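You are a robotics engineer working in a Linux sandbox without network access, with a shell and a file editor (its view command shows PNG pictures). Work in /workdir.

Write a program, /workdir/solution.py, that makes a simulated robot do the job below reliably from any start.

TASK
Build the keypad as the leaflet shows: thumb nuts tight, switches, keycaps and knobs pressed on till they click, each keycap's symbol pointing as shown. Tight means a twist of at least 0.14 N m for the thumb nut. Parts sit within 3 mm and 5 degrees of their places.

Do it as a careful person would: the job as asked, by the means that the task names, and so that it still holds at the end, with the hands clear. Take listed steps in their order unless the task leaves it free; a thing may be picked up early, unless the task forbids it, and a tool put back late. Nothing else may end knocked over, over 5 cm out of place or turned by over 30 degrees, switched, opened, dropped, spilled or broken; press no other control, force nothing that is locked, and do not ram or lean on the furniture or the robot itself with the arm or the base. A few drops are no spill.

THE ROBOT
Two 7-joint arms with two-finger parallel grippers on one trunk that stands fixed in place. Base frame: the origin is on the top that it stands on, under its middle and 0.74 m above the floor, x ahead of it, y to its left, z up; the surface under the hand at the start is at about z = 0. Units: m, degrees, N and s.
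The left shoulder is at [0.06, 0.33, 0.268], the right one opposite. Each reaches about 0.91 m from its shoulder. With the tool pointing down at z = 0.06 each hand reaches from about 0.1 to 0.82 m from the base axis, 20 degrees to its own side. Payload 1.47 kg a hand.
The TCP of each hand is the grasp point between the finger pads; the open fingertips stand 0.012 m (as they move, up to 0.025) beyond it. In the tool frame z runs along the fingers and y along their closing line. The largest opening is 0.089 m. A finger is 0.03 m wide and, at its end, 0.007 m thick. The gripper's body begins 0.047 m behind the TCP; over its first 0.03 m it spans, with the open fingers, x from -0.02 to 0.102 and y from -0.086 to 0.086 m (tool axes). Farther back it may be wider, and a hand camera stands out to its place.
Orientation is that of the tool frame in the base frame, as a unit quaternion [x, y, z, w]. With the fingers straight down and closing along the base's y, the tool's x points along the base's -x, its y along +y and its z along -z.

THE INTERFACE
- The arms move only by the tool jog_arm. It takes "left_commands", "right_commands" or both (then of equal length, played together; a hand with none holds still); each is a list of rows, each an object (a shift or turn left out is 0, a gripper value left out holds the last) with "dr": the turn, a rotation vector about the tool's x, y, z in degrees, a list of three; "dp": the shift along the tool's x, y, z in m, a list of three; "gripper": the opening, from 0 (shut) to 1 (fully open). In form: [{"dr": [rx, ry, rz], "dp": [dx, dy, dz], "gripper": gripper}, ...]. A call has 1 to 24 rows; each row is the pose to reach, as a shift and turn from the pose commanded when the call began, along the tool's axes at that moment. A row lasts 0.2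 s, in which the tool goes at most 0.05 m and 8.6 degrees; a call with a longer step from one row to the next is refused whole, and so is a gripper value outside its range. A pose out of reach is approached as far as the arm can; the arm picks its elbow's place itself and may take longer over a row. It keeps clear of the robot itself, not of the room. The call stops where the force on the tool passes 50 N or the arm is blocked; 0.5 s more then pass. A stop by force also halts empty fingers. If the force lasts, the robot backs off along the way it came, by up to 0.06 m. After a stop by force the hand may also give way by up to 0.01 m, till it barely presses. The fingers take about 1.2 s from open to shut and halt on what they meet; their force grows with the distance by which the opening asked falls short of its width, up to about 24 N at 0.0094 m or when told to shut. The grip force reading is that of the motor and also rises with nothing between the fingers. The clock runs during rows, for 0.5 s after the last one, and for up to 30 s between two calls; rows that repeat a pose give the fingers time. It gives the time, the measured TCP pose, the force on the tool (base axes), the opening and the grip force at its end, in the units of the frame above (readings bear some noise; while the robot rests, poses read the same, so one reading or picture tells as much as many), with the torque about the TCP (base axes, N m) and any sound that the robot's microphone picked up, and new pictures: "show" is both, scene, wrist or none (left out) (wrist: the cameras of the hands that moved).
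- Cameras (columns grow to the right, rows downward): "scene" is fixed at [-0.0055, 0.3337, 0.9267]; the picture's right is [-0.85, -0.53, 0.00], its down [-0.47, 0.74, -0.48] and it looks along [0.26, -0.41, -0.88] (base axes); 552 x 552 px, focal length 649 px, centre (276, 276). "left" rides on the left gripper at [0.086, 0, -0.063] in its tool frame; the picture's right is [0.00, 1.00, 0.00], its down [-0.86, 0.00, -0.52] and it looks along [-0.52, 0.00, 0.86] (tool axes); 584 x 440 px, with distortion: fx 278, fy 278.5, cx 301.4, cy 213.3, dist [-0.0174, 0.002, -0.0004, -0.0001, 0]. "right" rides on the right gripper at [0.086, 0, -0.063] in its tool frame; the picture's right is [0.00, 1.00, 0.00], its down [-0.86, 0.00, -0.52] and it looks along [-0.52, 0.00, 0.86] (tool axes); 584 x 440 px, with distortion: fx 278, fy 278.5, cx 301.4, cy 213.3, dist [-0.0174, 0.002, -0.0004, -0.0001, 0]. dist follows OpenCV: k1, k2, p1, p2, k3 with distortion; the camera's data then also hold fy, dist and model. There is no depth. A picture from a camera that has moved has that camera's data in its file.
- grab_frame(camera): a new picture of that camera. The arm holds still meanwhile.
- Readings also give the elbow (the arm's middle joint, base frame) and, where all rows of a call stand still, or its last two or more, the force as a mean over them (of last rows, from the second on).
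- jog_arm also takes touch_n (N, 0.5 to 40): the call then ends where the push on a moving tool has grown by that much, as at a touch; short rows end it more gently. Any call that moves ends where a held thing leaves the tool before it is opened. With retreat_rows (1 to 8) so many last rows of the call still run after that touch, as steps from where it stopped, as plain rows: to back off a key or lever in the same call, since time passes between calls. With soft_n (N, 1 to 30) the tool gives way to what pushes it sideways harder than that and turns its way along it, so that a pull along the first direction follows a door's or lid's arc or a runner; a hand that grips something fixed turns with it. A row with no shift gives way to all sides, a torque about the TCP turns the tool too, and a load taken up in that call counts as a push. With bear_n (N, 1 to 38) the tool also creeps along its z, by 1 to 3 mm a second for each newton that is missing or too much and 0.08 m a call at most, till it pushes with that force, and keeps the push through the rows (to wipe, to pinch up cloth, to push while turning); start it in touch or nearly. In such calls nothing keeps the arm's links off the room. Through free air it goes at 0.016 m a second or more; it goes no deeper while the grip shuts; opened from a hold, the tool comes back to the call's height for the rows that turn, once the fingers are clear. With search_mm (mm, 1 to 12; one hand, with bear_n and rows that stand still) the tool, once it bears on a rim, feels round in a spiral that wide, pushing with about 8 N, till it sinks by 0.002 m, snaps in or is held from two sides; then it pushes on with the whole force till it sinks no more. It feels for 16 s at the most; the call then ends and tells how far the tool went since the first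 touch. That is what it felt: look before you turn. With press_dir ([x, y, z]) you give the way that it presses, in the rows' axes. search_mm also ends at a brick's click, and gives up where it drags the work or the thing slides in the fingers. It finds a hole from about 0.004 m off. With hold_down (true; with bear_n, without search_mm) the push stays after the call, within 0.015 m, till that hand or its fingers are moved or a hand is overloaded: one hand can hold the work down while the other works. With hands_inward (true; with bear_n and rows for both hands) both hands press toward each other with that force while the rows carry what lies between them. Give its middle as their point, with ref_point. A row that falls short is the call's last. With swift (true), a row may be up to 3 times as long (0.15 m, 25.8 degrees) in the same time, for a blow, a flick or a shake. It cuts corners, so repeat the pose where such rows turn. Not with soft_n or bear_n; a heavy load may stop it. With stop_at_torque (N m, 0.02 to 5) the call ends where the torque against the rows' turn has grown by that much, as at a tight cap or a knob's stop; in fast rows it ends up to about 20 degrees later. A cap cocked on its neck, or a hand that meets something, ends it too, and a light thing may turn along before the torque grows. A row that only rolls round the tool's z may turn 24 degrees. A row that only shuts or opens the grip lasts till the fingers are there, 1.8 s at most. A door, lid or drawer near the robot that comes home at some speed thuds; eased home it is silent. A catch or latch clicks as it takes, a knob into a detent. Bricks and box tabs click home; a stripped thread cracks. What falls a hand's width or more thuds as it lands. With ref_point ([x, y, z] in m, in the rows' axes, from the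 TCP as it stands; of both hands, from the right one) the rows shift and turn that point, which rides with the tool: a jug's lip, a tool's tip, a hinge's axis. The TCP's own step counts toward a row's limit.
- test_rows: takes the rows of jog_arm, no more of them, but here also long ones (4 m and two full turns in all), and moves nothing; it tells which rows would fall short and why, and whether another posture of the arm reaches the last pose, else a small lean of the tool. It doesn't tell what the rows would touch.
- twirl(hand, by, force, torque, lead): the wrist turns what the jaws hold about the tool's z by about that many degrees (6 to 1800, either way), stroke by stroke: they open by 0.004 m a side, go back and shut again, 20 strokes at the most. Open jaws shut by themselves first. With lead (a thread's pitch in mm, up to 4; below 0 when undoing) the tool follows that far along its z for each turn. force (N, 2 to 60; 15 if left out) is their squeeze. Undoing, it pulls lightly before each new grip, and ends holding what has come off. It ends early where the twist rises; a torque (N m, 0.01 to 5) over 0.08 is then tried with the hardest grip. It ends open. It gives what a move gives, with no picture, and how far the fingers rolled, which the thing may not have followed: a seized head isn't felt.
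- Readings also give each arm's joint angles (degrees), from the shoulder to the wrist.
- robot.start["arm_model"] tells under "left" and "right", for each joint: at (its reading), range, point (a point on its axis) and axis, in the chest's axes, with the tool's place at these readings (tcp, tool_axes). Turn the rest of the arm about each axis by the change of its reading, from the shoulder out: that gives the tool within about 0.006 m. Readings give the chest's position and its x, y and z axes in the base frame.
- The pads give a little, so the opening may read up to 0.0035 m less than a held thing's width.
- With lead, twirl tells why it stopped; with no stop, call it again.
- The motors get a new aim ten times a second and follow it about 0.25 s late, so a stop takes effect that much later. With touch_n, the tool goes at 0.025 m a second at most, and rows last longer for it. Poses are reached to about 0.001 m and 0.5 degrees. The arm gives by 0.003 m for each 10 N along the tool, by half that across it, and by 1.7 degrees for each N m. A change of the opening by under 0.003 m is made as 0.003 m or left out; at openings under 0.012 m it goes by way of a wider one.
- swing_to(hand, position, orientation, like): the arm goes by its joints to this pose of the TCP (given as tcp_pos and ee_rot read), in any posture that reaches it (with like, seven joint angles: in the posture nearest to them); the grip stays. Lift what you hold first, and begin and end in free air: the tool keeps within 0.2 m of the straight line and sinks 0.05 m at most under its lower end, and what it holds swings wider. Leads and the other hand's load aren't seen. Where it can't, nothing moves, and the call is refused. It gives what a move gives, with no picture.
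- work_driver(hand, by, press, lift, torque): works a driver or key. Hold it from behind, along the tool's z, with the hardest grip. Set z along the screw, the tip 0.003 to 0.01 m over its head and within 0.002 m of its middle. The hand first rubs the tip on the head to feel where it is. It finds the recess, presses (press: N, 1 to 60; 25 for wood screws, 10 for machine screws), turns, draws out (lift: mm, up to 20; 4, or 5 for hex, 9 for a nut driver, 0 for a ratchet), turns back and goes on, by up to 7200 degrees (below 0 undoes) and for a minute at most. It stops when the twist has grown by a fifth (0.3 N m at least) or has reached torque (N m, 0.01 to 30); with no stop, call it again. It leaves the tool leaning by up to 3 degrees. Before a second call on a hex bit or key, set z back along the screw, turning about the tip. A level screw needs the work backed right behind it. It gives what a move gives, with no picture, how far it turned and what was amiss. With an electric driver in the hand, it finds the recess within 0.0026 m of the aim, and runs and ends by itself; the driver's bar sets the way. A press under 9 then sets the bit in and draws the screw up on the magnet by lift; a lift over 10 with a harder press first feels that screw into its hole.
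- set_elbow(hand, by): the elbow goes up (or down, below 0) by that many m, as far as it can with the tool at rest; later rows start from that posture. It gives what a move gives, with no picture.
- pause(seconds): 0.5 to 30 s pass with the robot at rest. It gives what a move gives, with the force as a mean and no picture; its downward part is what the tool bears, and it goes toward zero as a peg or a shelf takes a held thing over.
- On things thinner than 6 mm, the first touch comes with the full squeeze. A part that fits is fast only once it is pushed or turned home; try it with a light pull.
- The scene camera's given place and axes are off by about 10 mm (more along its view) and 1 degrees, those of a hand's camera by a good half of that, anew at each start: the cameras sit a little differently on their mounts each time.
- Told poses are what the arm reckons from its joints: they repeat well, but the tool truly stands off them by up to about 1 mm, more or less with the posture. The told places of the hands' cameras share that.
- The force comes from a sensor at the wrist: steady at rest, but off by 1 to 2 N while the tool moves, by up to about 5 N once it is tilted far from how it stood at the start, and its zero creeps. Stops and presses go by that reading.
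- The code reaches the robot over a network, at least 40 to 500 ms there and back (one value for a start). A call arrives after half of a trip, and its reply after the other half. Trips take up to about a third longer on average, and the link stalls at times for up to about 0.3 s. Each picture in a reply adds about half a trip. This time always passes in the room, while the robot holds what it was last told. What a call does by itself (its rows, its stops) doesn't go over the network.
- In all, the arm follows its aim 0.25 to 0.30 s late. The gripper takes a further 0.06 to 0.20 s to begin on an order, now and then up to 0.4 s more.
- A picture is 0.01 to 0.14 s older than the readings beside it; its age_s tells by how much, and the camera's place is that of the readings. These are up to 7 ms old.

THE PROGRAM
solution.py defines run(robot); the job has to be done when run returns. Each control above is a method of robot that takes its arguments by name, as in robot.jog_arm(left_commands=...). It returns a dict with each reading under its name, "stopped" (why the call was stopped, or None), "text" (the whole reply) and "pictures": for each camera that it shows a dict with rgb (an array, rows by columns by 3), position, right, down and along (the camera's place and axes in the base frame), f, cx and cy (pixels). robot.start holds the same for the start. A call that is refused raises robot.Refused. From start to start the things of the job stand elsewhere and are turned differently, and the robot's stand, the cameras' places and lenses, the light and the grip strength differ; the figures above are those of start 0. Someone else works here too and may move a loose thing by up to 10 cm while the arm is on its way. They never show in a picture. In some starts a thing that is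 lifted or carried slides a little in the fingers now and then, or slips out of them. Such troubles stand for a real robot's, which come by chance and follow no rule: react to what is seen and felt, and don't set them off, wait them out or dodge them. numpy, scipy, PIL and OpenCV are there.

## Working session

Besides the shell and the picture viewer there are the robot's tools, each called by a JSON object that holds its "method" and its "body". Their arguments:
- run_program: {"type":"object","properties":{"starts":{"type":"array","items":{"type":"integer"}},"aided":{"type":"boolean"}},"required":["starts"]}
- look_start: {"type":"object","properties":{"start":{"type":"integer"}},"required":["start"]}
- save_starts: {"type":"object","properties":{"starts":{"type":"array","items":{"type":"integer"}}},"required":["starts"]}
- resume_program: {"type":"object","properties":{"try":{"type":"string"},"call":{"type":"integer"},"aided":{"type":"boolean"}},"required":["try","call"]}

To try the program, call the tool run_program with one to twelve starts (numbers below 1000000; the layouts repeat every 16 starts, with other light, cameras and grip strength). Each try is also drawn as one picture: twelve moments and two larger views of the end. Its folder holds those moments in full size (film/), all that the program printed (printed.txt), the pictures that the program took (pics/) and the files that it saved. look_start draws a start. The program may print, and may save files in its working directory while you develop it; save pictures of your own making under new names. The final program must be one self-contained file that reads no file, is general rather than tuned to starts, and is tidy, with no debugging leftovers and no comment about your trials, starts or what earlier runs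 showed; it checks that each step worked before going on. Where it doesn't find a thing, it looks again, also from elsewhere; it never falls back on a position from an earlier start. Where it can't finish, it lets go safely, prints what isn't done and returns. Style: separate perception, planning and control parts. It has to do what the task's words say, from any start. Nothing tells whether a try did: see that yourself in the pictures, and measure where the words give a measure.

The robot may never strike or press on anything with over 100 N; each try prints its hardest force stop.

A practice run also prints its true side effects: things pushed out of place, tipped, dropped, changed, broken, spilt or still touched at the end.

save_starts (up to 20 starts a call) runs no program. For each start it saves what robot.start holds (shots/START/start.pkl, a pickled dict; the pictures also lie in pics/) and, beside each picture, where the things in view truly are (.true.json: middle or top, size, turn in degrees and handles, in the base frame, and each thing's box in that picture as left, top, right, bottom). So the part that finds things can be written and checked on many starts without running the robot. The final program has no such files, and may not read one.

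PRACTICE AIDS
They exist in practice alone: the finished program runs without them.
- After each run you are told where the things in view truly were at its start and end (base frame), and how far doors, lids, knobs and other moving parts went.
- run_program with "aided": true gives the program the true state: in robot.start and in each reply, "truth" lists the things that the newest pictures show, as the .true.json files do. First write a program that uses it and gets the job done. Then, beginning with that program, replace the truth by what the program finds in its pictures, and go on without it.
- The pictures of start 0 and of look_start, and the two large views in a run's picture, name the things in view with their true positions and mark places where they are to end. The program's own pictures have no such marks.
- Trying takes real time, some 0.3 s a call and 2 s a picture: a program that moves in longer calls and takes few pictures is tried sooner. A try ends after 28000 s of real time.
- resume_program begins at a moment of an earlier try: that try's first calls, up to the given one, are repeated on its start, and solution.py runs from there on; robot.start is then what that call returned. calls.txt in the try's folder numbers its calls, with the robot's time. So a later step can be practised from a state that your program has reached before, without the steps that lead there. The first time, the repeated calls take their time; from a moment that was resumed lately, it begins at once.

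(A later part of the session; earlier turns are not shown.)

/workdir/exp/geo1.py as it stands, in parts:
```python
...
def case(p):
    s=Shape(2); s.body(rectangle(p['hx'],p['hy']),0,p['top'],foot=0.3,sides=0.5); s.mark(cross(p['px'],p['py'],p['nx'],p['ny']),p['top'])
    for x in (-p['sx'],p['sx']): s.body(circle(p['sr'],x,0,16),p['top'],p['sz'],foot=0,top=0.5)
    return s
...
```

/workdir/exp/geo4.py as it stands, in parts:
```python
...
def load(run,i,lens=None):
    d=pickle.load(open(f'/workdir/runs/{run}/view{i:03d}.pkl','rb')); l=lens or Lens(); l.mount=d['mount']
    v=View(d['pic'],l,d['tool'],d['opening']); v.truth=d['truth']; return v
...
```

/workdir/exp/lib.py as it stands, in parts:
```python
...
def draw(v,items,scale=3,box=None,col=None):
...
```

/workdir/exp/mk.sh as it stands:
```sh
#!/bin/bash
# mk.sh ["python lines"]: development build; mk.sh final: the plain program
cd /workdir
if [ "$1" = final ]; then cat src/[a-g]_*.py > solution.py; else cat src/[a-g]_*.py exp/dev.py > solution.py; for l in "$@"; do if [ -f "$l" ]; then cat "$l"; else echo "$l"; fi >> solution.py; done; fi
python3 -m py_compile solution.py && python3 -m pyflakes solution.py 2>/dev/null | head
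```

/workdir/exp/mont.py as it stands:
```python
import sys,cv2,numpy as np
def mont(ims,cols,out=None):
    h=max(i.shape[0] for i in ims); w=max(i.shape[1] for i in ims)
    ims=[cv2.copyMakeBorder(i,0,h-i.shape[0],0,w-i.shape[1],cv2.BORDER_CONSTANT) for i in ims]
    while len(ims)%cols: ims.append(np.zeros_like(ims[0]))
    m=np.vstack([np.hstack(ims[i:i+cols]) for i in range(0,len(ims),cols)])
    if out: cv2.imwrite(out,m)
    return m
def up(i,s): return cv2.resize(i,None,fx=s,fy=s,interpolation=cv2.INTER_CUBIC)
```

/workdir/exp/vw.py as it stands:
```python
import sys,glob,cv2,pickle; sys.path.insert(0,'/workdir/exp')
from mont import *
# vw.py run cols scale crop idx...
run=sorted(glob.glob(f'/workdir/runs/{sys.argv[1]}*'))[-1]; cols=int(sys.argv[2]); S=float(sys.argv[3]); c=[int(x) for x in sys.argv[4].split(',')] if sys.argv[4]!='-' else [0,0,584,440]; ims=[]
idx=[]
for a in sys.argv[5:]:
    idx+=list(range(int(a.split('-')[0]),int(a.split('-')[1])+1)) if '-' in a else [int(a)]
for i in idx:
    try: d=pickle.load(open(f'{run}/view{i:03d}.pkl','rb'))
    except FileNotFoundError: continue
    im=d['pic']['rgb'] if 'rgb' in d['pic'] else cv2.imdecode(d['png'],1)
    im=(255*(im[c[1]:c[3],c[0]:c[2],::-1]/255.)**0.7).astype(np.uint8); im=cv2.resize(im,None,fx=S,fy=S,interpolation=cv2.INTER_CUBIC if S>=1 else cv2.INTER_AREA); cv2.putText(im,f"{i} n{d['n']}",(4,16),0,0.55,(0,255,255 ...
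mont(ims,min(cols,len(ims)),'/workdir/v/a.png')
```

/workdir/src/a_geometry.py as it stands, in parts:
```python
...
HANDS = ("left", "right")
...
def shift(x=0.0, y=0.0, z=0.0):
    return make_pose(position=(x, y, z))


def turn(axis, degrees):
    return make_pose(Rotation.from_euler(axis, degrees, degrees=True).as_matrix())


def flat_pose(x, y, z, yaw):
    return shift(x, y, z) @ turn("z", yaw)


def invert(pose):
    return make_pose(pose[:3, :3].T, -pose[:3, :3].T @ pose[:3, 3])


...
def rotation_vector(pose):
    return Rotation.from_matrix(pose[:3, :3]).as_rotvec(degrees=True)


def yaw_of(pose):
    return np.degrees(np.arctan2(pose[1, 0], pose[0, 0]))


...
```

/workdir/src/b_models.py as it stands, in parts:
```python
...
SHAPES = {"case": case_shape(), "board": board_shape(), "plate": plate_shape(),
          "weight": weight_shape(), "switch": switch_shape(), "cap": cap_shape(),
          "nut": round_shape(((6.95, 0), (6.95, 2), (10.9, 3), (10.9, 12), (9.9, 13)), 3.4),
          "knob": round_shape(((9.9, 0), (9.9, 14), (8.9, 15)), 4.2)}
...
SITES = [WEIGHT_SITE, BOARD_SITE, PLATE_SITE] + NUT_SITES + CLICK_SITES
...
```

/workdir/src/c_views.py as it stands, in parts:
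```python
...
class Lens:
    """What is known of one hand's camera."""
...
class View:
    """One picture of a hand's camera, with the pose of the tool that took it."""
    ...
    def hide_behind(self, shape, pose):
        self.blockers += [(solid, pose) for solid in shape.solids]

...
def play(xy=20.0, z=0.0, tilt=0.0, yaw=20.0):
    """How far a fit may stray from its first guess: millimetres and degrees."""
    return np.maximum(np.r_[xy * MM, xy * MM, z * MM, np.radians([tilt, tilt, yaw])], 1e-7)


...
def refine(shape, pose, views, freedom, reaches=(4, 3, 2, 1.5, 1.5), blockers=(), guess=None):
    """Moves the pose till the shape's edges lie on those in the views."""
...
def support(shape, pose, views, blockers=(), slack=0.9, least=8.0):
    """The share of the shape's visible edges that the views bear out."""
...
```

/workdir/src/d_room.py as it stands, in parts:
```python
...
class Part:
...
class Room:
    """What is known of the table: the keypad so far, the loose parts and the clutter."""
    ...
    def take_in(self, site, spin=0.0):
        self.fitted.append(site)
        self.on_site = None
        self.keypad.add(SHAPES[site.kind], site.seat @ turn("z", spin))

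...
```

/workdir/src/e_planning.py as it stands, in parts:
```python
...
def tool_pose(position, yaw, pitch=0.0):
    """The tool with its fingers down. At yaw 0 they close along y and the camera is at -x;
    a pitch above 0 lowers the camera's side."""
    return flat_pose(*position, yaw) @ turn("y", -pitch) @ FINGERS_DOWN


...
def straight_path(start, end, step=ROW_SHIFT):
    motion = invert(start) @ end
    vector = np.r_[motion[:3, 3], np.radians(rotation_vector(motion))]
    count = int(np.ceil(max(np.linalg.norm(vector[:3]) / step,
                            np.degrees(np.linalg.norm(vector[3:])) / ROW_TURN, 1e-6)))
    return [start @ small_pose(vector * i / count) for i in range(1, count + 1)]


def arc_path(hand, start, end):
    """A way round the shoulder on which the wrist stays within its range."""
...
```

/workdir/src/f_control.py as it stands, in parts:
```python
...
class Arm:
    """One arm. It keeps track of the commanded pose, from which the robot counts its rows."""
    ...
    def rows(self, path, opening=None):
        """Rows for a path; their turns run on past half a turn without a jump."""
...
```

View /workdir/v/a.png

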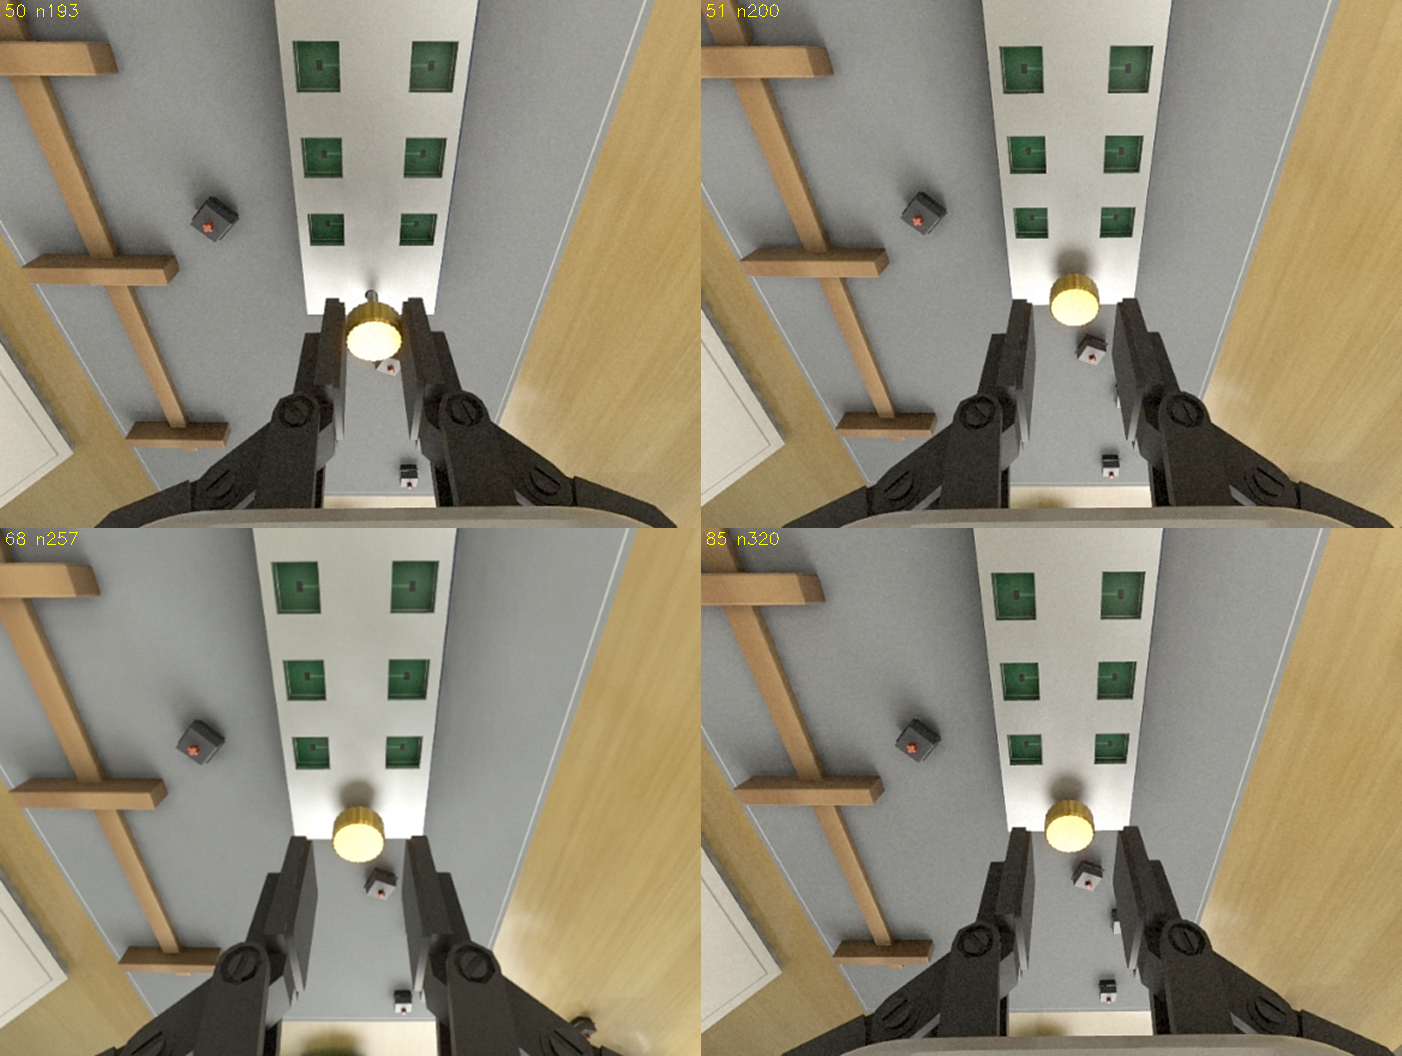

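```bash
cd /workdir && cut -c1-200 runs/022_start1/log.txt | head -100; python3 exp/vw.py 022_start1 2 1.2 - 24 29 48 49
```

```text
[0 0s v-1] STEP 0 place_case None call 0
[55 60s v15] SURVEY 1 cpu 26 views 16 case [348.45 -55.11   0.32 -89.72] missing {} odd [('plate', array([ 451.23, -148.85,   14.82,   -0.  ,   -0.  ,  -90.69]))]
[55 60s v15] STEP 1 lay_in ('weight', 0, 0) call 55
[59 90s v15] CHOOSE weight [135.66 132.66   0.08 128.38] left fit cost 0.7 head 128 wrist 197 tilt 0 open 40 spin 180 J [-26.4, -37.1, -6.8, 137.4, -4.0, 79.5, -91.1]
[63 96s v16]   closer weight True sup 0.84 d [-0.15 -0.34  0.74 -0.    0.    0.14] z 0.8 col 1.00 true d[-0.02  0.25  0.28] yaw 129.0 tilt 0
[66 99s v17]   closer weight True sup 0.83 d [-0.   -0.01 -0.02  0.    0.   -0.01] z 0.8 col 1.00 true d[-0.03  0.25  0.3 ] yaw 129.0 tilt 0
[67 102s v17]    jog_a l {'touch_n': 4} z 29.1 F [0.2, -0.2, -0.2] w 40.5  []
[69 103s v18]   inhand weight rest sup 0.71 d(tool) [ 0.17 -0.11  0.  ] [-0.   -0.    0.18] true d[-0.78  0.92  0.29] yaw 129.0 tilt 0
[74 109s v19]   inhand weight air sup 0.81 d(tool) [-0.46  0.13  0.24] [ 0.18 -0.74 -0.51] true d[ 0.58  0.05 -0.06] yaw 90.0 tilt 0
[74 109s v19]   track True sup 0.63 d [-0.5   0.61 -0.45 -0.17] z -0.1
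[75 111s v19]    jog_a l {'touch_n': 3} z 49.4 F [0.0, 0.0, -1.7] w 26.0 part [ -0.12   0.33  20.89   0.01  -0.07 179.75] ['stopped in row 5 (left hand): touch']
[76 112s v19]    jog_a l {'touch_n': 7} z 48.8 F [0.1, 0.0, -0.4] w 26.0 part [  0.76   0.45  20.29   0.26   0.17 179.91] ['stopped in row 3 (left hand): touch']
[78 115s v19]    jog_a l {'touch_n': 3} z 48.9 F [-0.1, 0.0, -0.1] w 26.0 part [  0.56   0.45  20.39   0.26   0.17 179.75] ['stopped in row 4 (left hand): touch']
[79 116s v19]    jog_a l {'touch_n': 7} z 48.8 F [-0.1, 0.2, 0.3] w 26.0 part [  0.46   0.45  20.29   0.26   0.17 179.91] ['stopped in row 3 (left hand): touch']
[81 118s v19]    jog_a l {'touch_n': 3} z 49.4 F [0.1, -0.2, -1.8] w 26.0 part [ -0.98   0.19  20.89  -0.07  -0.15 179.91] ['stopped in row 4 (left hand): touch']
[82 119s v19]    jog_a l {'touch_n': 7} z 49.1 F [0.0, -0.7, -0.1] w 26.0 part [  0.02   0.49  20.59  -0.07  -0.15 179.91] ['stopped in row 3 (left hand): touch']
[84 122s v19]    jog_a l {'touch_n': 3} z 44.9 F [0.1, -0.2, -1.7] w 26.0 part [   0.26   -0.75   16.39    0.25    0.17 -179.6 ] ['stopped in row 5 (left hand): touch']
[87 124s v20]   inspect weight [-0.87 -0.5  -1.37  0.32  0.92 -0.29] sup 0.88 col 1.00 true d[ 0.46 -1.19  1.6 ] yaw 90.0 tilt 0
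[87 124s v20] STEP 2 lay_in ('board', 0, 0) call 87
[88 124s v20] CHOOSE board [349.86 185.16  -0.04  31.72] left fit cost 0.9 head 32 wrist 52 tilt 0 open 52 spin 0 J [33.4, 13.0, 20.1, 124.6, -6.1, 43.0, -32.6]
[92 129s v21]   closer board True sup 0.90 d [ 0.85  0.1  -0.8   0.    0.    0.06] z -0.8 col 0.88 true d[-0.53  0.31  1.74] yaw 32.0 tilt 0
[95 131s v22]   closer board True sup 0.89 d [ 0.1   0.05  0.06  0.    0.   -0.01] z -0.8 col 0.86 true d[-0.59  0.21  1.67] yaw 32.0 tilt 0
[96 134s v22]    jog_a l {'touch_n': 4} z 31.1 F [0.0, -0.2, -0.2] w 51.7  []
[98 135s v23]   inhand board rest sup 0.90 d(tool) [ 0.1  -0.16 -0.15] [-0.35 -0.02 -0.1 ] true d[-0.38  0.11  1.47] yaw 32.0 tilt 0
[103 146s v24]   inhand board air sup 0.86 d(tool) [ 0.12 -0.01  0.04] [-0.05 -0.01 -0.01] true d[-0.12  0.7   0.47] yaw -90.0 tilt 0
[103 146s v24]   track True sup 0.63 d [ 0.97 -0.07  1.15 -0.22] z 1.0
[106 152s v24]    jog_a l {'touch_n': 3} z 52.3 F [-0.3, 0.0, 0.4] w 38.0 part [ 0.71  0.49 19.1  -0.25 -0.2   0.06] ['stopped in row 9 (left hand): touch']
[109 154s v25]   inspect board [ 0.79  0.22 -1.03  0.29 -0.15  0.22] sup 0.83 col 0.88 true d[0.84 0.36 0.9 ] yaw -90.0 tilt 0
[109 154s v25] STEP 3 lay_in ('plate', 0, 0) call 109
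[113 160s v25] CHOOSE plate [ 451.23 -148.85   14.82  -90.69] right fit cost 0.5 head -91 wrist 244 tilt 0 open 72 spin 0 J [-32.1, -36.8, -2.5, 137.5, -1.4, 79.3, -93.8]
[117 165s v26]   closer plate True sup 0.87 d [ 0.79  1.15 -0.49  0.    0.    0.06] z 14.3 col 0.68 true d[-0.37  0.65  0.17] yaw -91.0 tilt 0
[120 168s v27]   closer plate True sup 0.89 d [-0.22 -0.16 -0.08  0.   -0.    0.02] z 14.2 col 0.68 true d[-0.21  0.43  0.25] yaw -91.0 tilt 0
[121 170s v27]    jog_a r {'touch_n': 4} z 34.7 F [-1.0, 0.3, 0.1] w 72.0  []
[123 172s v28]   inhand plate rest sup 0.94 d(tool) [0.01 0.06 0.24] [-0.32 -0.33  0.02] true d[0.35 0.31 0.49] yaw -91.0 tilt 0
[127 175s v29]   inhand plate air sup 0.93 d(tool) [ 0.06 -0.02 -0.02] [-0.01  0.01  0.02] true d[-0.33  0.    0.17] yaw -91.0 tilt 0
[127 175s v29]   track False sup 0.28 d [ 0.  0.  0. -0.] z 1.0
[127 175s v29] SETBACK the keypad isn't where it was
[130 179s v29]    jog_a r {} z 52.2 F [-0.6, 0.2, 0.1] w 30.8 part [122.04  95.69  30.31   0.09   0.09   0.23] ['stopped in row 5 (right hand): the held thing left the tool']
[130 179s v29] SETBACK the arm was stopped on its way
[131 180s v29] SETBACK the plate slipped out of the fingers
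[162 218s v37]    swing l {} z 220.4 F [0.0, 0.0, -0.4] w 49.6  []
[187 243s v45]   track True sup 0.57 d [ 0.07 -0.35 -1.07  0.44] z -0.0
[187 243s v45]   inspect plate none
[187 243s v45] SURVEY 2 cpu 16 views 16 case [348.64 -55.65  -0.05 -89.67] missing {} odd [('plate', array([ 438.78, -176.7 ,   15.16,    0.  ,   -0.  ,  -92.27]))]
[191 263s v45] CHOOSE plate [ 438.78 -176.7    15.16  -92.27] right fit cost 0.5 head -92 wrist 246 tilt 0 open 72 spin 0 J [-44.1, -36.9, 6.5, 137.3, 3.9, 79.5, -99.9]
[195 269s v46]   closer plate True sup 0.90 d [ 0.25  1.15 -0.92  0.    0.   -0.03] z 14.2 col 0.68 true d[ 0.08 -0.    0.25] yaw -92.0 tilt 0
[198 271s v47]   closer plate True sup 0.82 d [-0.1  -0.29 -0.24 -0.   -0.    0.07] z 14.0 col 0.68 true d[ 0.37 -0.11  0.49] yaw -92.0 tilt 0
[199 274s v47]    jog_a r {'touch_n': 4} z 34.3 F [-0.8, 0.2, 0.0] w 72.0  []
[201 276s v48]   inhand plate rest sup 0.94 d(tool) [-0.34  0.06 -0.17] [-0.28  0.1  -0.07] true d[-0.04  0.29  0.32] yaw -92.0 tilt 0
[205 279s v49]   inhand plate air sup 0.93 d(tool) [ 0.04 -0.02 -0.01] [-0.06 -0.02  0.02] true d[ 0.8  -0.08 -0.59] yaw -90.0 tilt 0
[205 279s v49]   track True sup 0.53 d [-0.34  1.06  0.11  0.46] z 0.1
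[208 283s v49]    jog_a r {'touch_n': 3} z 54.9 F [-1.2, 0.2, 0.5] w 58.0 part [ 0.42  0.71 34.53 -0.07  0.    0.07] ['stopped in row 7 (right hand): touch']
[209 284s v49]    jog_a r {'touch_n': 7} z 55.1 F [-1.1, 0.2, -0.5] w 58.0 part [ 0.12  0.61 34.73 -0.07  0.   -0.09] ['stopped in row 3 (right hand): touch']
[211 287s v49]    jog_a r {'touch_n': 3} z 52.3 F [-0.1, 0.1, -0.7] w 58.0 part [ 0.02  0.51 31.93 -0.07  0.   -0.09] ['stopped in row 6 (right hand): touch']
[212 288s v49]    jog_a r {'touch_n': 7} z 49.1 F [-0.7, 0.7, 0.9] w 58.0 part [-0.23  0.64 28.73  0.01 -0.4   0.07] ['stopped in row 4 (right hand): touch']
[214 291s v49]    jog_a r {'touch_n': 3} z 50.3 F [-0.5, -0.1, -0.8] w 58.0 part [-0.07  0.44 29.92  0.01  0.25 -0.09] ['stopped in row 7 (right hand): touch']
[215 293s v49]    jog_a r {'touch_n': 7} z 49.1 F [-0.9, 0.2, 0.4] w 58.0 part [-0.5   0.8  28.72  0.17  0.08  0.07] ['stopped in row 3 (right hand): touch']
[217 296s v49]    jog_a r {'touch_n': 3} z 49.3 F [-0.5, 0.5, 0.2] w 58.0 part [-0.68  0.34 28.93  0.25  0.    0.24] ['stopped in row 7 (right hand): touch']
[218 297s v49]    jog_a r {'touch_n': 7} z 49.2 F [-0.8, 0.2, 1.0] w 58.0 part [-1.18  0.74 28.83  0.25  0.    0.24] ['stopped in row 3 (right hand): touch']
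[220 300s v49]    jog_a r {'touch_n': 3} z 48.9 F [-1.0, -0.1, 1.1] w 58.0 part [-0.33 -0.9  28.52  0.17  0.08  0.07] ['stopped in row 7 (right hand): touch']
[221 301s v49]    jog_a r {'touch_n': 7} z 48.8 F [-1.5, -0.4, 1.1] w 58.0 part [-0.13 -0.8  28.42  0.17  0.08 -0.09] ['stopped in row 3 (right hand): touch']
[223 304s v49]    jog_a r {'touch_n': 3} z 60.0 F [-0.4, -0.4, -0.6] w 58.0 part [-1.9  -0.19 39.63 -0.15 -0.24  0.07] ['stopped in row 4 (right hand): touch']
[224 305s v49]    jog_a r {'touch_n': 7} z 54.6 F [-0.4, -0.6, 0.5] w 58.0 part [-1.55  0.6  34.23 -0.15 -0.08  0.15] ['stopped in row 4 (right hand): touch']
[226 308s v49]    jog_a r {'touch_n': 3} z 54.9 F [-0.8, 0.3, 0.8] w 58.0 part [ 1.78 -0.44 34.53 -0.15  0.09  0.07] ['stopped in row 7 (right hand): touch']
[227 309s v49]    jog_a r {'touch_n': 7} z 54.9 F [-1.2, 0.4, 1.7] w 58.0 part [ 1.88 -0.54 34.53 -0.15  0.09  0.07] ['stopped in row 3 (right hand): touch']
[229 312s v49]    jog_a r {'touch_n': 3} z 53.2 F [-0.3, 0.0, -0.7] w 58.0 part [-1.03  0.7  32.83 -0.15 -0.4   0.24] ['stopped in row 7 (right hand): touch']
[230 314s v49]    jog_a r {'touch_n': 7} z 51.2 F [-0.4, -0.3, -0.5] w 58.0 part [-1.27  0.29 30.83  0.09 -0.32 -0.09] ['stopped in row 3 (right hand): touch']
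[232 316s v49]    jog_a r {'touch_n': 3} z 51.8 F [-0.6, 1.1, -1.5] w 58.0 part [ 0.02 -0.45 31.42  0.34  0.24  0.07] ['stopped in row 7 (right hand): touch']
[233 318s v49]    jog_a r {'touch_n': 7} z 48.6 F [0.0, 2.7, -0.3] w 58.0 part [ 0.16 -0.06 28.22  0.58  0.16 -0.09] ['stopped in row 4 (right hand): touch']
[235 320s v49]    jog_a r {'touch_n': 3} z 59.2 F [-0.4, 0.0, -0.7] w 58.0 part [-0.81  0.04 38.83 -0.31  0.09  0.07] ['stopped in row 4 (right hand): touch']
[236 322s v49]    jog_a r {'touch_n': 7} z 48.3 F [-0.5, 0.0, -0.4] w 58.0 part [-0.55 -0.41 27.93 -0.15 -0.4   0.16] ['stopped in row 6 (right hand): touch']
[238 324s v49]    jog_a r {'touch_n': 3} z 59.6 F [-0.8, -0.1, -0.9] w 58.0 part [ 0.57  2.23 39.23  0.01 -0.08 -0.33] ['stopped in row 4 (right hand): touch']
[239 326s v49]    jog_a r {'touch_n': 7} z 54.2 F [-0.8, -0.1, 0.3] w 58.0 part [ 0.57  1.63 33.83  0.01 -0.08 -0.33] ['stopped in row 4 (right hand): touch']
[240 327s v49] SETBACK the plate doesn't find its way in
[245 334s v49]    jog_a r {'touch_n': 2} z 32.9 F [-0.4, 0.2, -0.9] w 58.0 part [206.61  -4.71  12.53   0.07  -0.06 -60.61] ['stopped in row 5 (right hand): touch']
[250 341s v49]    jog_a r {'touch_n': 2} z 32.0 F [-0.8, 0.0, -0.7] w 58.0 part [243.86  79.11  11.63   0.02  -0.16  29.16] ['stopped in row 5 (right hand): touch']
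[255 348s v49]    jog_a r {'touch_n': 2} z 35.2 F [-0.7, -0.4, 0.3] w 58.0 part [147.83  68.78  14.83   0.23  -0.16 -30.89] ['stopped in row 5 (right hand): touch']
[260 356s v49]    jog_a r {'touch_n': 2} z 21.3 F [-0.6, -0.2, 0.5] w 58.0 part [-215.01  -94.28    0.93    0.22    0.2    74.2 ] ['stopped in row 9 (right hand): touch']
[262 359s v49] SET DOWN plate [252.46 158.38   0.     0.     0.   -15.01] 
[265 365s v49] END real 342 cpu 49
```

View /workdir/v/a.png

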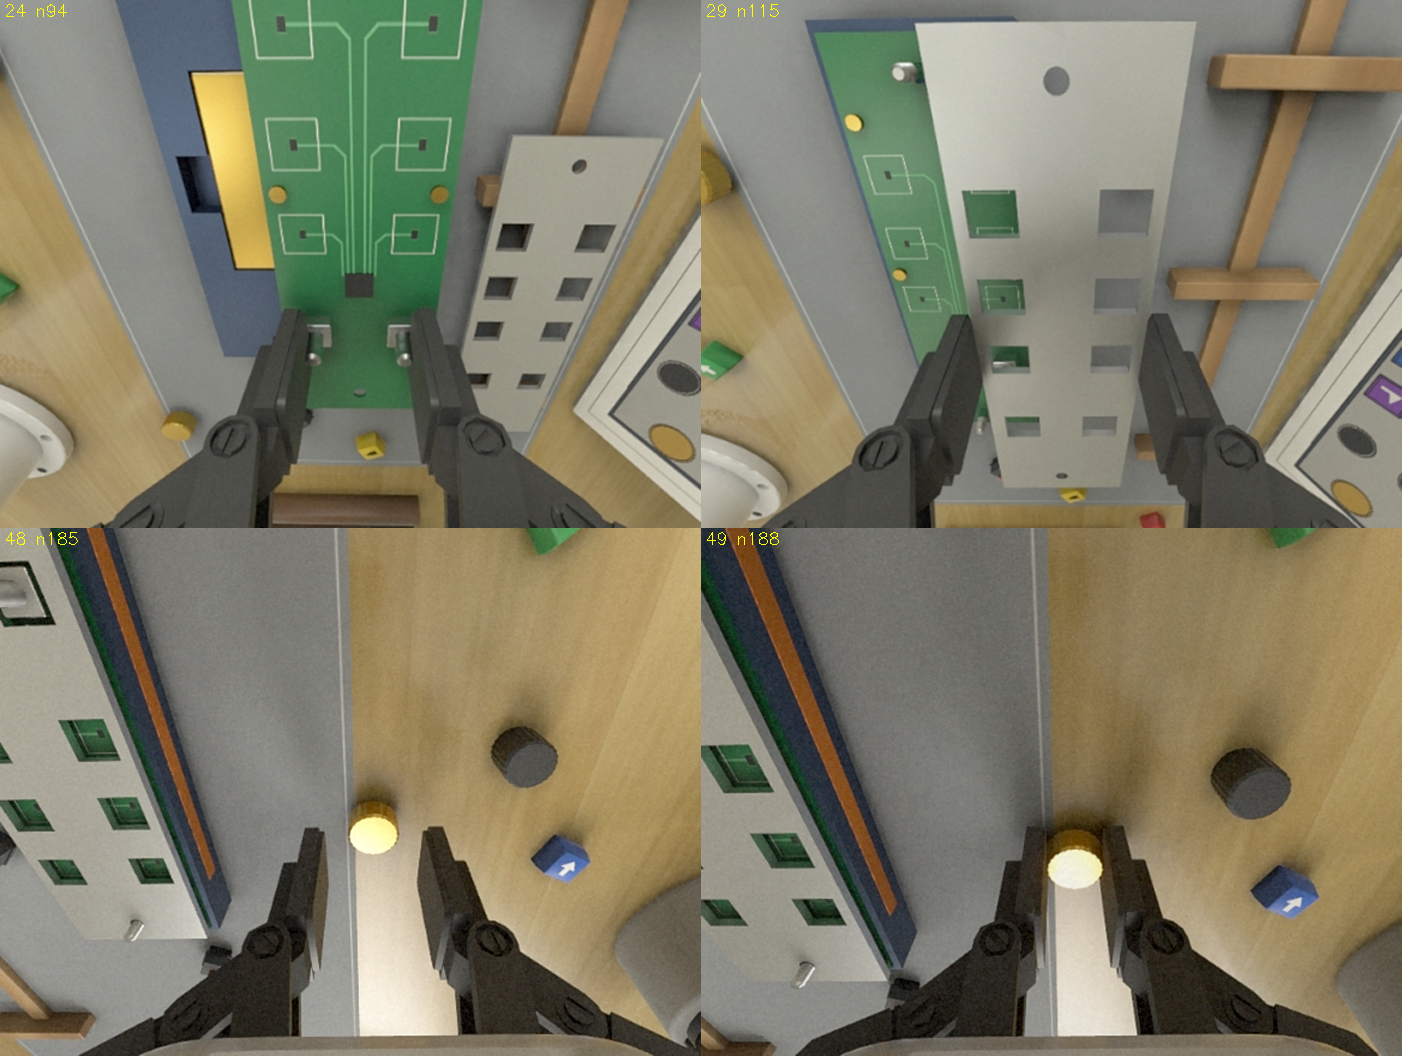

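```bash
cd /workdir && cat >> exp/lib.py <<'EOF'
def rundir(run):
    import os
    return f'/workdir/runs/{run}' if os.path.isdir(f'/workdir/runs/{run}') else sorted(glob.glob(f'/workdir/runs/{run}*'))[-1]
def get_room(d):
    room=Room(); P=lambda p: None if p is None else Part(*p)
    room.case,room.loose=P(d['case']),[P(p) for p in d['loose']]; room.failed_grasps,room.mirages=d['failed'],d['mirages']
    for i in d['fitted']: room.take_in(SITES[i])
    room.on_site=P(d['on_site']); return room
def get_view(run,i,lens=None):
    d=pickle.load(open(f'{rundir(run)}/view{i:03d}.pkl','rb'))
    if lens is None: lens=Lens(); lens.mount,lens.grey=d['mount'],d['grey']
    elif isinstance(lens,dict): lens=lens[d['hand']]
    v=View(d['pic'],lens,d['tool'],d['opening']); v.d=d; v.hand=d['hand']; v.room=get_room(d['room']); v.index=i; return v
def get_survey(run,k):
    d=pickle.load(open(f'{rundir(run)}/survey{k}.pkl','rb')); lens={}
    for h in HANDS: lens[h]=Lens(); lens[h].mount,lens[h].grey=d['lens'][h]
    room=get_room(d['room']); room.clutter=d['clutter']
    return room,[get_view(run,i,lens) for i in d['views']],lens
def pp(p): return np.r_[p[:3,3]*1e3,rotation_vector(p@turn('z',-yaw_of(p)))[:2],yaw_of(p)]
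EOF
sed -i "s#^run=sorted(glob.glob(f'/workdir/runs/{sys.argv\[1\]}\*'))\[-1\];#import os; run=f'/workdir/runs/{sys.argv[1]}'; run=run if os.path.isdir(run) else sorted(glob.glob(run+'*'))[-1];#" exp/vw.py
cat > exp/t10.py <<'EOF'
from lib import *
ims=[]
for i in (19,24,29,49):
    v=get_view('022_start1',i); room=v.room; k,held,seen=v.d['load']
    v.hide_behind(SHAPES[k],v.tool@held)
    g=room.case.pose
    pose = refine(room.keypad, g, [v], play(5, 1, 0, 2), (8, 6, 4, 3, 2, 1.5, 1.5),(), flat_pose(*g[:2, 3], 0, yaw_of(g)))
    print(i,pp(g),pp(pose),support(room.keypad,pose,[v]),[ (t['centre'],t['yaw'],t['tilt']) for t in v.d['truth'] if 'case' in t['name']])
    ims.append(draw(v,[(room.keypad,pose)],scale=2.5,box=(800,800)))
mont(ims,2,'/workdir/v/a.png')
EOF
cd exp && python3 t10.py
```

```text
19 [348.45 -55.11   0.32   0.     0.   -89.72] [349.06 -54.62  -0.13   0.     0.   -89.89] 0.6309423657567861 [([0.349, -0.055, 0.017], -90.0, 0)]
24 [349.06 -54.62  -0.13   0.     0.   -89.89] [348.99 -55.59   1.02  -0.     0.   -90.11] 0.6278789846520617 [([0.349, -0.055, 0.017], -90.0, 0)]
29 [348.99 -55.59   1.02  -0.     0.   -90.11] [349.87 -55.9    0.17   0.     0.   -89.54] 0.4223183563924116 [([0.349, -0.055, 0.017], -90.0, 0)]
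49 [348.64 -55.65  -0.05   0.     0.   -89.67] [349.68 -55.32   0.04   0.     0.   -89.21] 0.5326806121669702 [([0.349, -0.055, 0.017], -90.0, 0)]
```

View /workdir/v/a.png

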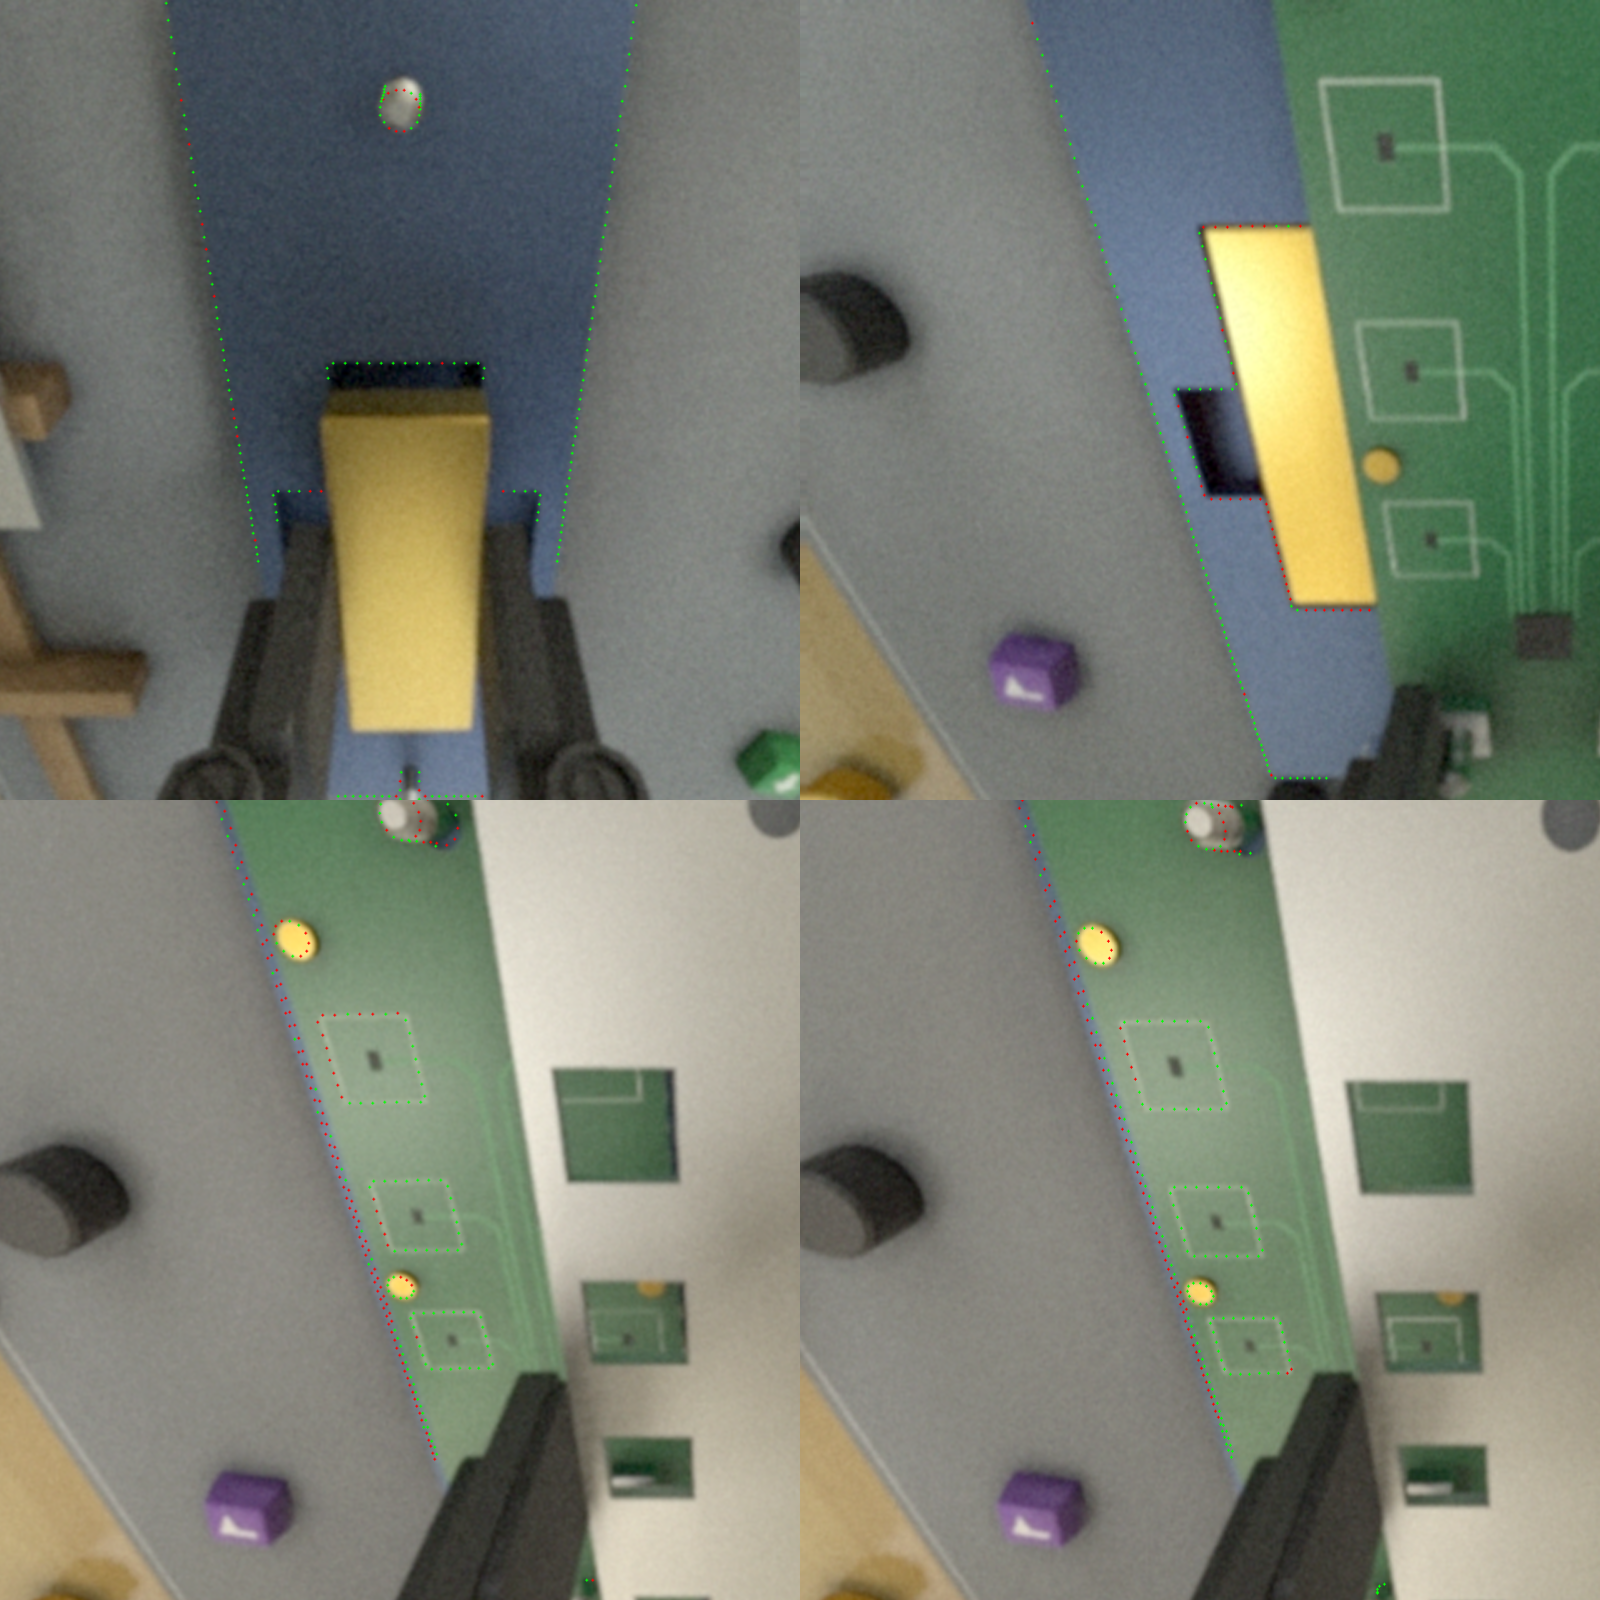

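```bash
cd /workdir && cat > exp/m30.py <<'EOF'
def run(robot):
    f=open('log.txt','w')
    arm=Arm(robot,'left'); cmd=arm.pose
    def go(path,**o):
        nonlocal cmd
        arm.aim=cmd; r=robot.jog_arm(**arm.rows(path),**o); arm.reply=r; cmd=path[-1]
        e=arm.pose; return np.r_[(e[:3,3]-cmd[:3,3])*1e3,rotation_vector(e@invert(cmd))]
    T=tool_pose((0.33,0.0,0.12),90)
    P=arc_path('left',cmd,T)
    for i in range(0,len(P),24): go(P[i:i+24])
    def seq(name,fn,n=10,**o):
        E=np.array([go(fn(i),**o) for i in range(n)]); print(name,'\n',E.T[[0,1,2,5]],'\n sd',E.std(0),'diff sd',np.diff(E,axis=0).std(0),file=f,flush=True)
    seq('zero',lambda i:[cmd])
    seq('down1',lambda i:[shift(z=-0.001)@cmd])
    seq('down1 touch',lambda i:[shift(z=-0.001)@cmd],touch_n=3)
    seq('up3 touch',lambda i:[shift(z=0.003)@cmd],touch_n=3)
    seq('pm10 touch',lambda i:straight_path(cmd,shift(z=0.01*(-1)**i)@cmd,0.003),touch_n=3)
    seq('pm10',lambda i:[shift(z=0.01*(-1)**i)@cmd])
    seq('pm40',lambda i:[shift(z=0.04*(-1)**i)@cmd])
    seq('x0.3',lambda i:[shift(x=0.0003)@cmd])
    seq('y0.1',lambda i:[shift(y=0.0001)@cmd])
    seq('pm10 hold',lambda i:[shift(z=0.01*(-1)**i)@cmd]*8)
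    E=[]
    for i in range(5):
        arm.reply=robot.pause(seconds=0.5); E.append((arm.pose[:3,3]-cmd[:3,3])*1e3)
    print('pause',np.array(E).T,file=f,flush=True)
EOF
exp/mk.sh exp/m30.py
```

```text
(no output)
```

{"method": "run_program", "body": {"starts": [10], "aided": true}}

```text
start 10: the program ran to its end; ended at 112 s after 106 calls; force stops 0; side effects: none; picture: runs/023_start10/film.png
truly, at the start (base frame, m): keypad case middle [0.304, -0.13, 0.017], turned -89.0 degrees; brass weight middle [0.341, 0.097, 0.005], turned 5.0 degrees; circuit board middle [0.161, 0.061, 0.01], turned -126.0 degrees; switch plate middle [0.435, -0.205, 0.016], turned -90.0 degrees; thumb nut middle [0.219, -0.315, 0.007], turned -77.0 degrees; thumb nut middle [0.197, -0.084, 0.007], turned -128.0 degrees; key switch middle [0.306, -0.304, 0.008], turned -48.0 degrees; key switch middle [0.374, -0.072, 0.008], turned -44.0 degrees; key switch middle [0.264, 0.062, 0.008], turned -88.0 degrees; key switch middle [0.29, 0.018, 0.008], turned -114.0 degrees; key switch middle [0.104, 0.198, 0.008], turned 161.0 degrees; key switch middle [0.267, 0.152, 0.008], turned 1.0 degrees; red keycap middle [0.433, -0.404, 0.006], turned 35.0 degrees; green keycap middle [0.145, -0.195, 0.006], turned 129.0 degrees; yellow keycap middle [0.358, -0.34, 0.006], turned -61.0 degrees; white keycap middle [0.199, -0.406, 0.006], turned 21.0 degrees
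truly, at the end (base frame, m): keypad case middle [0.304, -0.13, 0.017], turned -89.0 degrees; brass weight middle [0.341, 0.097, 0.005], turned 5.0 degrees; circuit board middle [0.161, 0.061, 0.01], turned -126.0 degrees; switch plate middle [0.435, -0.205, 0.016], turned -90.0 degrees; thumb nut middle [0.219, -0.315, 0.007], turned -77.0 degrees; thumb nut middle [0.197, -0.084, 0.007], turned -128.0 degrees; key switch middle [0.306, -0.304, 0.008], turned -48.0 degrees; key switch middle [0.374, -0.072, 0.008], turned -44.0 degrees; key switch middle [0.264, 0.062, 0.008], turned -88.0 degrees; key switch middle [0.29, 0.018, 0.008], turned -114.0 degrees; key switch middle [0.104, 0.198, 0.008], turned 161.0 degrees; key switch middle [0.267, 0.152, 0.008], turned 1.0 degrees; red keycap middle [0.433, -0.404, 0.006], turned 35.0 degrees; green keycap middle [0.145, -0.195, 0.006], turned 129.0 degrees; yellow keycap middle [0.358, -0.34, 0.006], turned -61.0 degrees; white keycap middle [0.199, -0.406, 0.006], turned 21.0 degrees
```

```bash
cd /workdir && cat runs/023*/log.txt
```

```text
zero 
 [[ 0.    0.    0.    0.    0.    0.    0.    0.    0.    0.  ]
 [ 0.2   0.1   0.1   0.1   0.1   0.1   0.2   0.2   0.1   0.1 ]
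 [ 0.5   0.4   0.4   0.4   0.4   0.4   0.4   0.4   0.4   0.4 ]
 [-0.16 -0.16 -0.16 -0.16 -0.16 -0.16 -0.16 -0.16 -0.16 -0.16]] 
 sd [0.   0.05 0.03 0.   0.   0.  ] diff sd [0.   0.06 0.03 0.   0.   0.  ]
down1 
 [[-0.3  -0.3  -0.2  -0.3  -0.4  -0.3  -0.2  -0.3  -0.2  -0.1 ]
 [ 0.2   0.2   0.3   0.4   0.4   0.2   0.4   0.1   0.3   0.3 ]
 [ 0.1   0.1  -0.1  -0.2  -0.1  -0.4  -0.5  -0.5  -0.7   0.4 ]
 [-0.16 -0.16 -0.16 -0.16 -0.16 -0.16 -0.16 -0.16 -0.16 -0.16]] 
 sd [0.08 0.1  0.32 0.08 0.   0.  ] diff sd [0.09 0.16 0.39 0.08 0.   0.  ]
down1 touch 
 [[-0.1  -0.1  -0.5  -0.2  -0.3  -0.3  -0.4   0.5   0.   -0.1 ]
 [ 0.2   0.2   0.3   0.3   0.2   0.3   0.4   0.2   0.4   0.1 ]
 [-0.5   0.6   0.6   0.3   0.2   0.3  -0.2  -0.4  -0.7  -0.6 ]
 [-0.16 -0.16 -0.16 -0.16 -0.16 -0.16 -0.16 -0.16 -0.16 -0.16]] 
 sd [0.26 0.09 0.47 0.06 0.   0.  ] diff sd [0.39 0.15 0.44 0.05 0.   0.  ]
up3 touch 
 [[ 0.    0.1  -0.3  -0.2   0.8   0.5   0.4   0.3   0.5   0.1 ]
 [ 0.5   0.1   0.5   0.7   0.1   0.4   0.2   0.5   0.4   0.7 ]
 [-0.3   0.1  -0.2  -0.2  -0.1   0.1  -0.   -0.2   0.1   0.2 ]
 [-0.16 -0.16 -0.16 -0.16 -0.16 -0.16 -0.16 -0.16 -0.16 -0.16]] 
 sd [0.32 0.21 0.16 0.   0.   0.  ] diff sd [0.41 0.34 0.22 0.   0.   0.  ]
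pm10 touch 
 [[ 0.    0.   -0.2   0.1  -0.5   0.    0.1   0.3   0.1  -0.3 ]
 [ 0.4   0.3   0.2   0.2   0.4   0.5   0.3   0.4   0.2   0.6 ]
 [ 0.2  -0.6  -0.2  -0.5  -0.3  -0.1   0.3  -0.6  -0.4  -0.  ]
 [-0.16 -0.16 -0.16 -0.16 -0.16 -0.16 -0.16 -0.16 -0.16 -0.16]] 
 sd [0.22 0.13 0.3  0.08 0.   0.  ] diff sd [0.33 0.19 0.49 0.16 0.   0.  ]
pm10 
 [[-0.1   0.   -0.2   0.1  -0.2  -0.4  -0.2  -0.2  -0.4  -0.6 ]
 [ 0.2   0.    0.2   0.2   0.2   0.6  -0.    0.9   0.2   0.8 ]
 [ 0.6  -0.6   0.3   0.2  -0.3  -0.6  -0.3   0.1   0.1  -0.4 ]
 [-0.16 -0.16 -0.16 -0.16 -0.16 -0.16 -0.16 -0.16 -0.16 -0.16]] 
 sd [0.19 0.3  0.39 0.08 0.   0.  ] diff sd [0.2  0.5  0.58 0.16 0.   0.  ]
pm40 
 [[-0.4   0.2   0.2   0.2   0.4  -0.3  -0.6  -0.2   0.   -0.2 ]
 [ 0.1   0.7  -0.    0.4   0.4   0.3   0.6   0.4   0.3   0.1 ]
 [-0.2  -0.6   0.3  -0.1  -0.3   0.3  -0.1  -0.   -0.2   0.1 ]
 [-0.16 -0.16 -0.16 -0.16 -0.08 -0.16 -0.16 -0.16  0.   -0.16]] 
 sd [0.3  0.21 0.26 0.16 0.11 0.05] diff sd [0.37 0.37 0.45 0.22 0.23 0.09]
x0.3 
 [[-0.4  -0.6  -0.   -0.4  -0.7   0.3  -0.1  -0.4   0.6   0.2 ]
 [ 0.3   0.2   0.2   0.2   0.2  -0.2  -0.1  -0.2   0.8   0.8 ]
 [-0.   -0.   -0.3  -0.2  -0.2  -0.2  -0.2  -0.2  -0.4  -0.5 ]
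 [-0.16 -0.16 -0.16 -0.16 -0.16 -0.16 -0.16 -0.16 -0.16 -0.16]] 
 sd [0.4  0.34 0.15 0.   0.   0.  ] diff sd [0.58 0.36 0.12 0.   0.   0.  ]
y0.1 
 [[ 0.2   0.2   0.2   0.2   0.2   0.2   0.2   0.2   0.2   0.4 ]
 [ 0.7   0.6   0.5   0.4   0.3   0.2   0.1  -0.   -0.1   0.4 ]
 [-0.5  -0.5  -0.5  -0.4  -0.5  -0.5  -0.5  -0.5  -0.4  -0.3 ]
 [-0.16 -0.16 -0.16 -0.16 -0.16 -0.16 -0.16 -0.16 -0.16 -0.16]] 
 sd [0.06 0.25 0.07 0.   0.   0.  ] diff sd [0.06 0.19 0.06 0.   0.   0.  ]
pm10 hold 
 [[ 0.2  -0.5   0.2  -0.3   0.2  -0.1  -0.1   0.1  -0.3  -0.1 ]
 [ 0.2   0.3   0.4   0.1   0.4   0.3  -0.3   0.4   0.4   0.5 ]
 [-0.    0.5  -0.2  -0.5  -0.5  -0.1  -0.   -0.1  -0.3  -0.4 ]
 [-0.16 -0.16 -0.16 -0.16 -0.16 -0.16 -0.16 -0.16 -0.16 -0.16]] 
 sd [0.23 0.22 0.28 0.   0.   0.  ] diff sd [0.45 0.34 0.34 0.   0.   0.  ]
pause [[-0.1 -0.1 -0.1 -0.1 -0.1]
 [ 0.5  0.5  0.5  0.5  0.5]
 [-0.5 -0.5 -0.4 -0.4 -0.5]]
```

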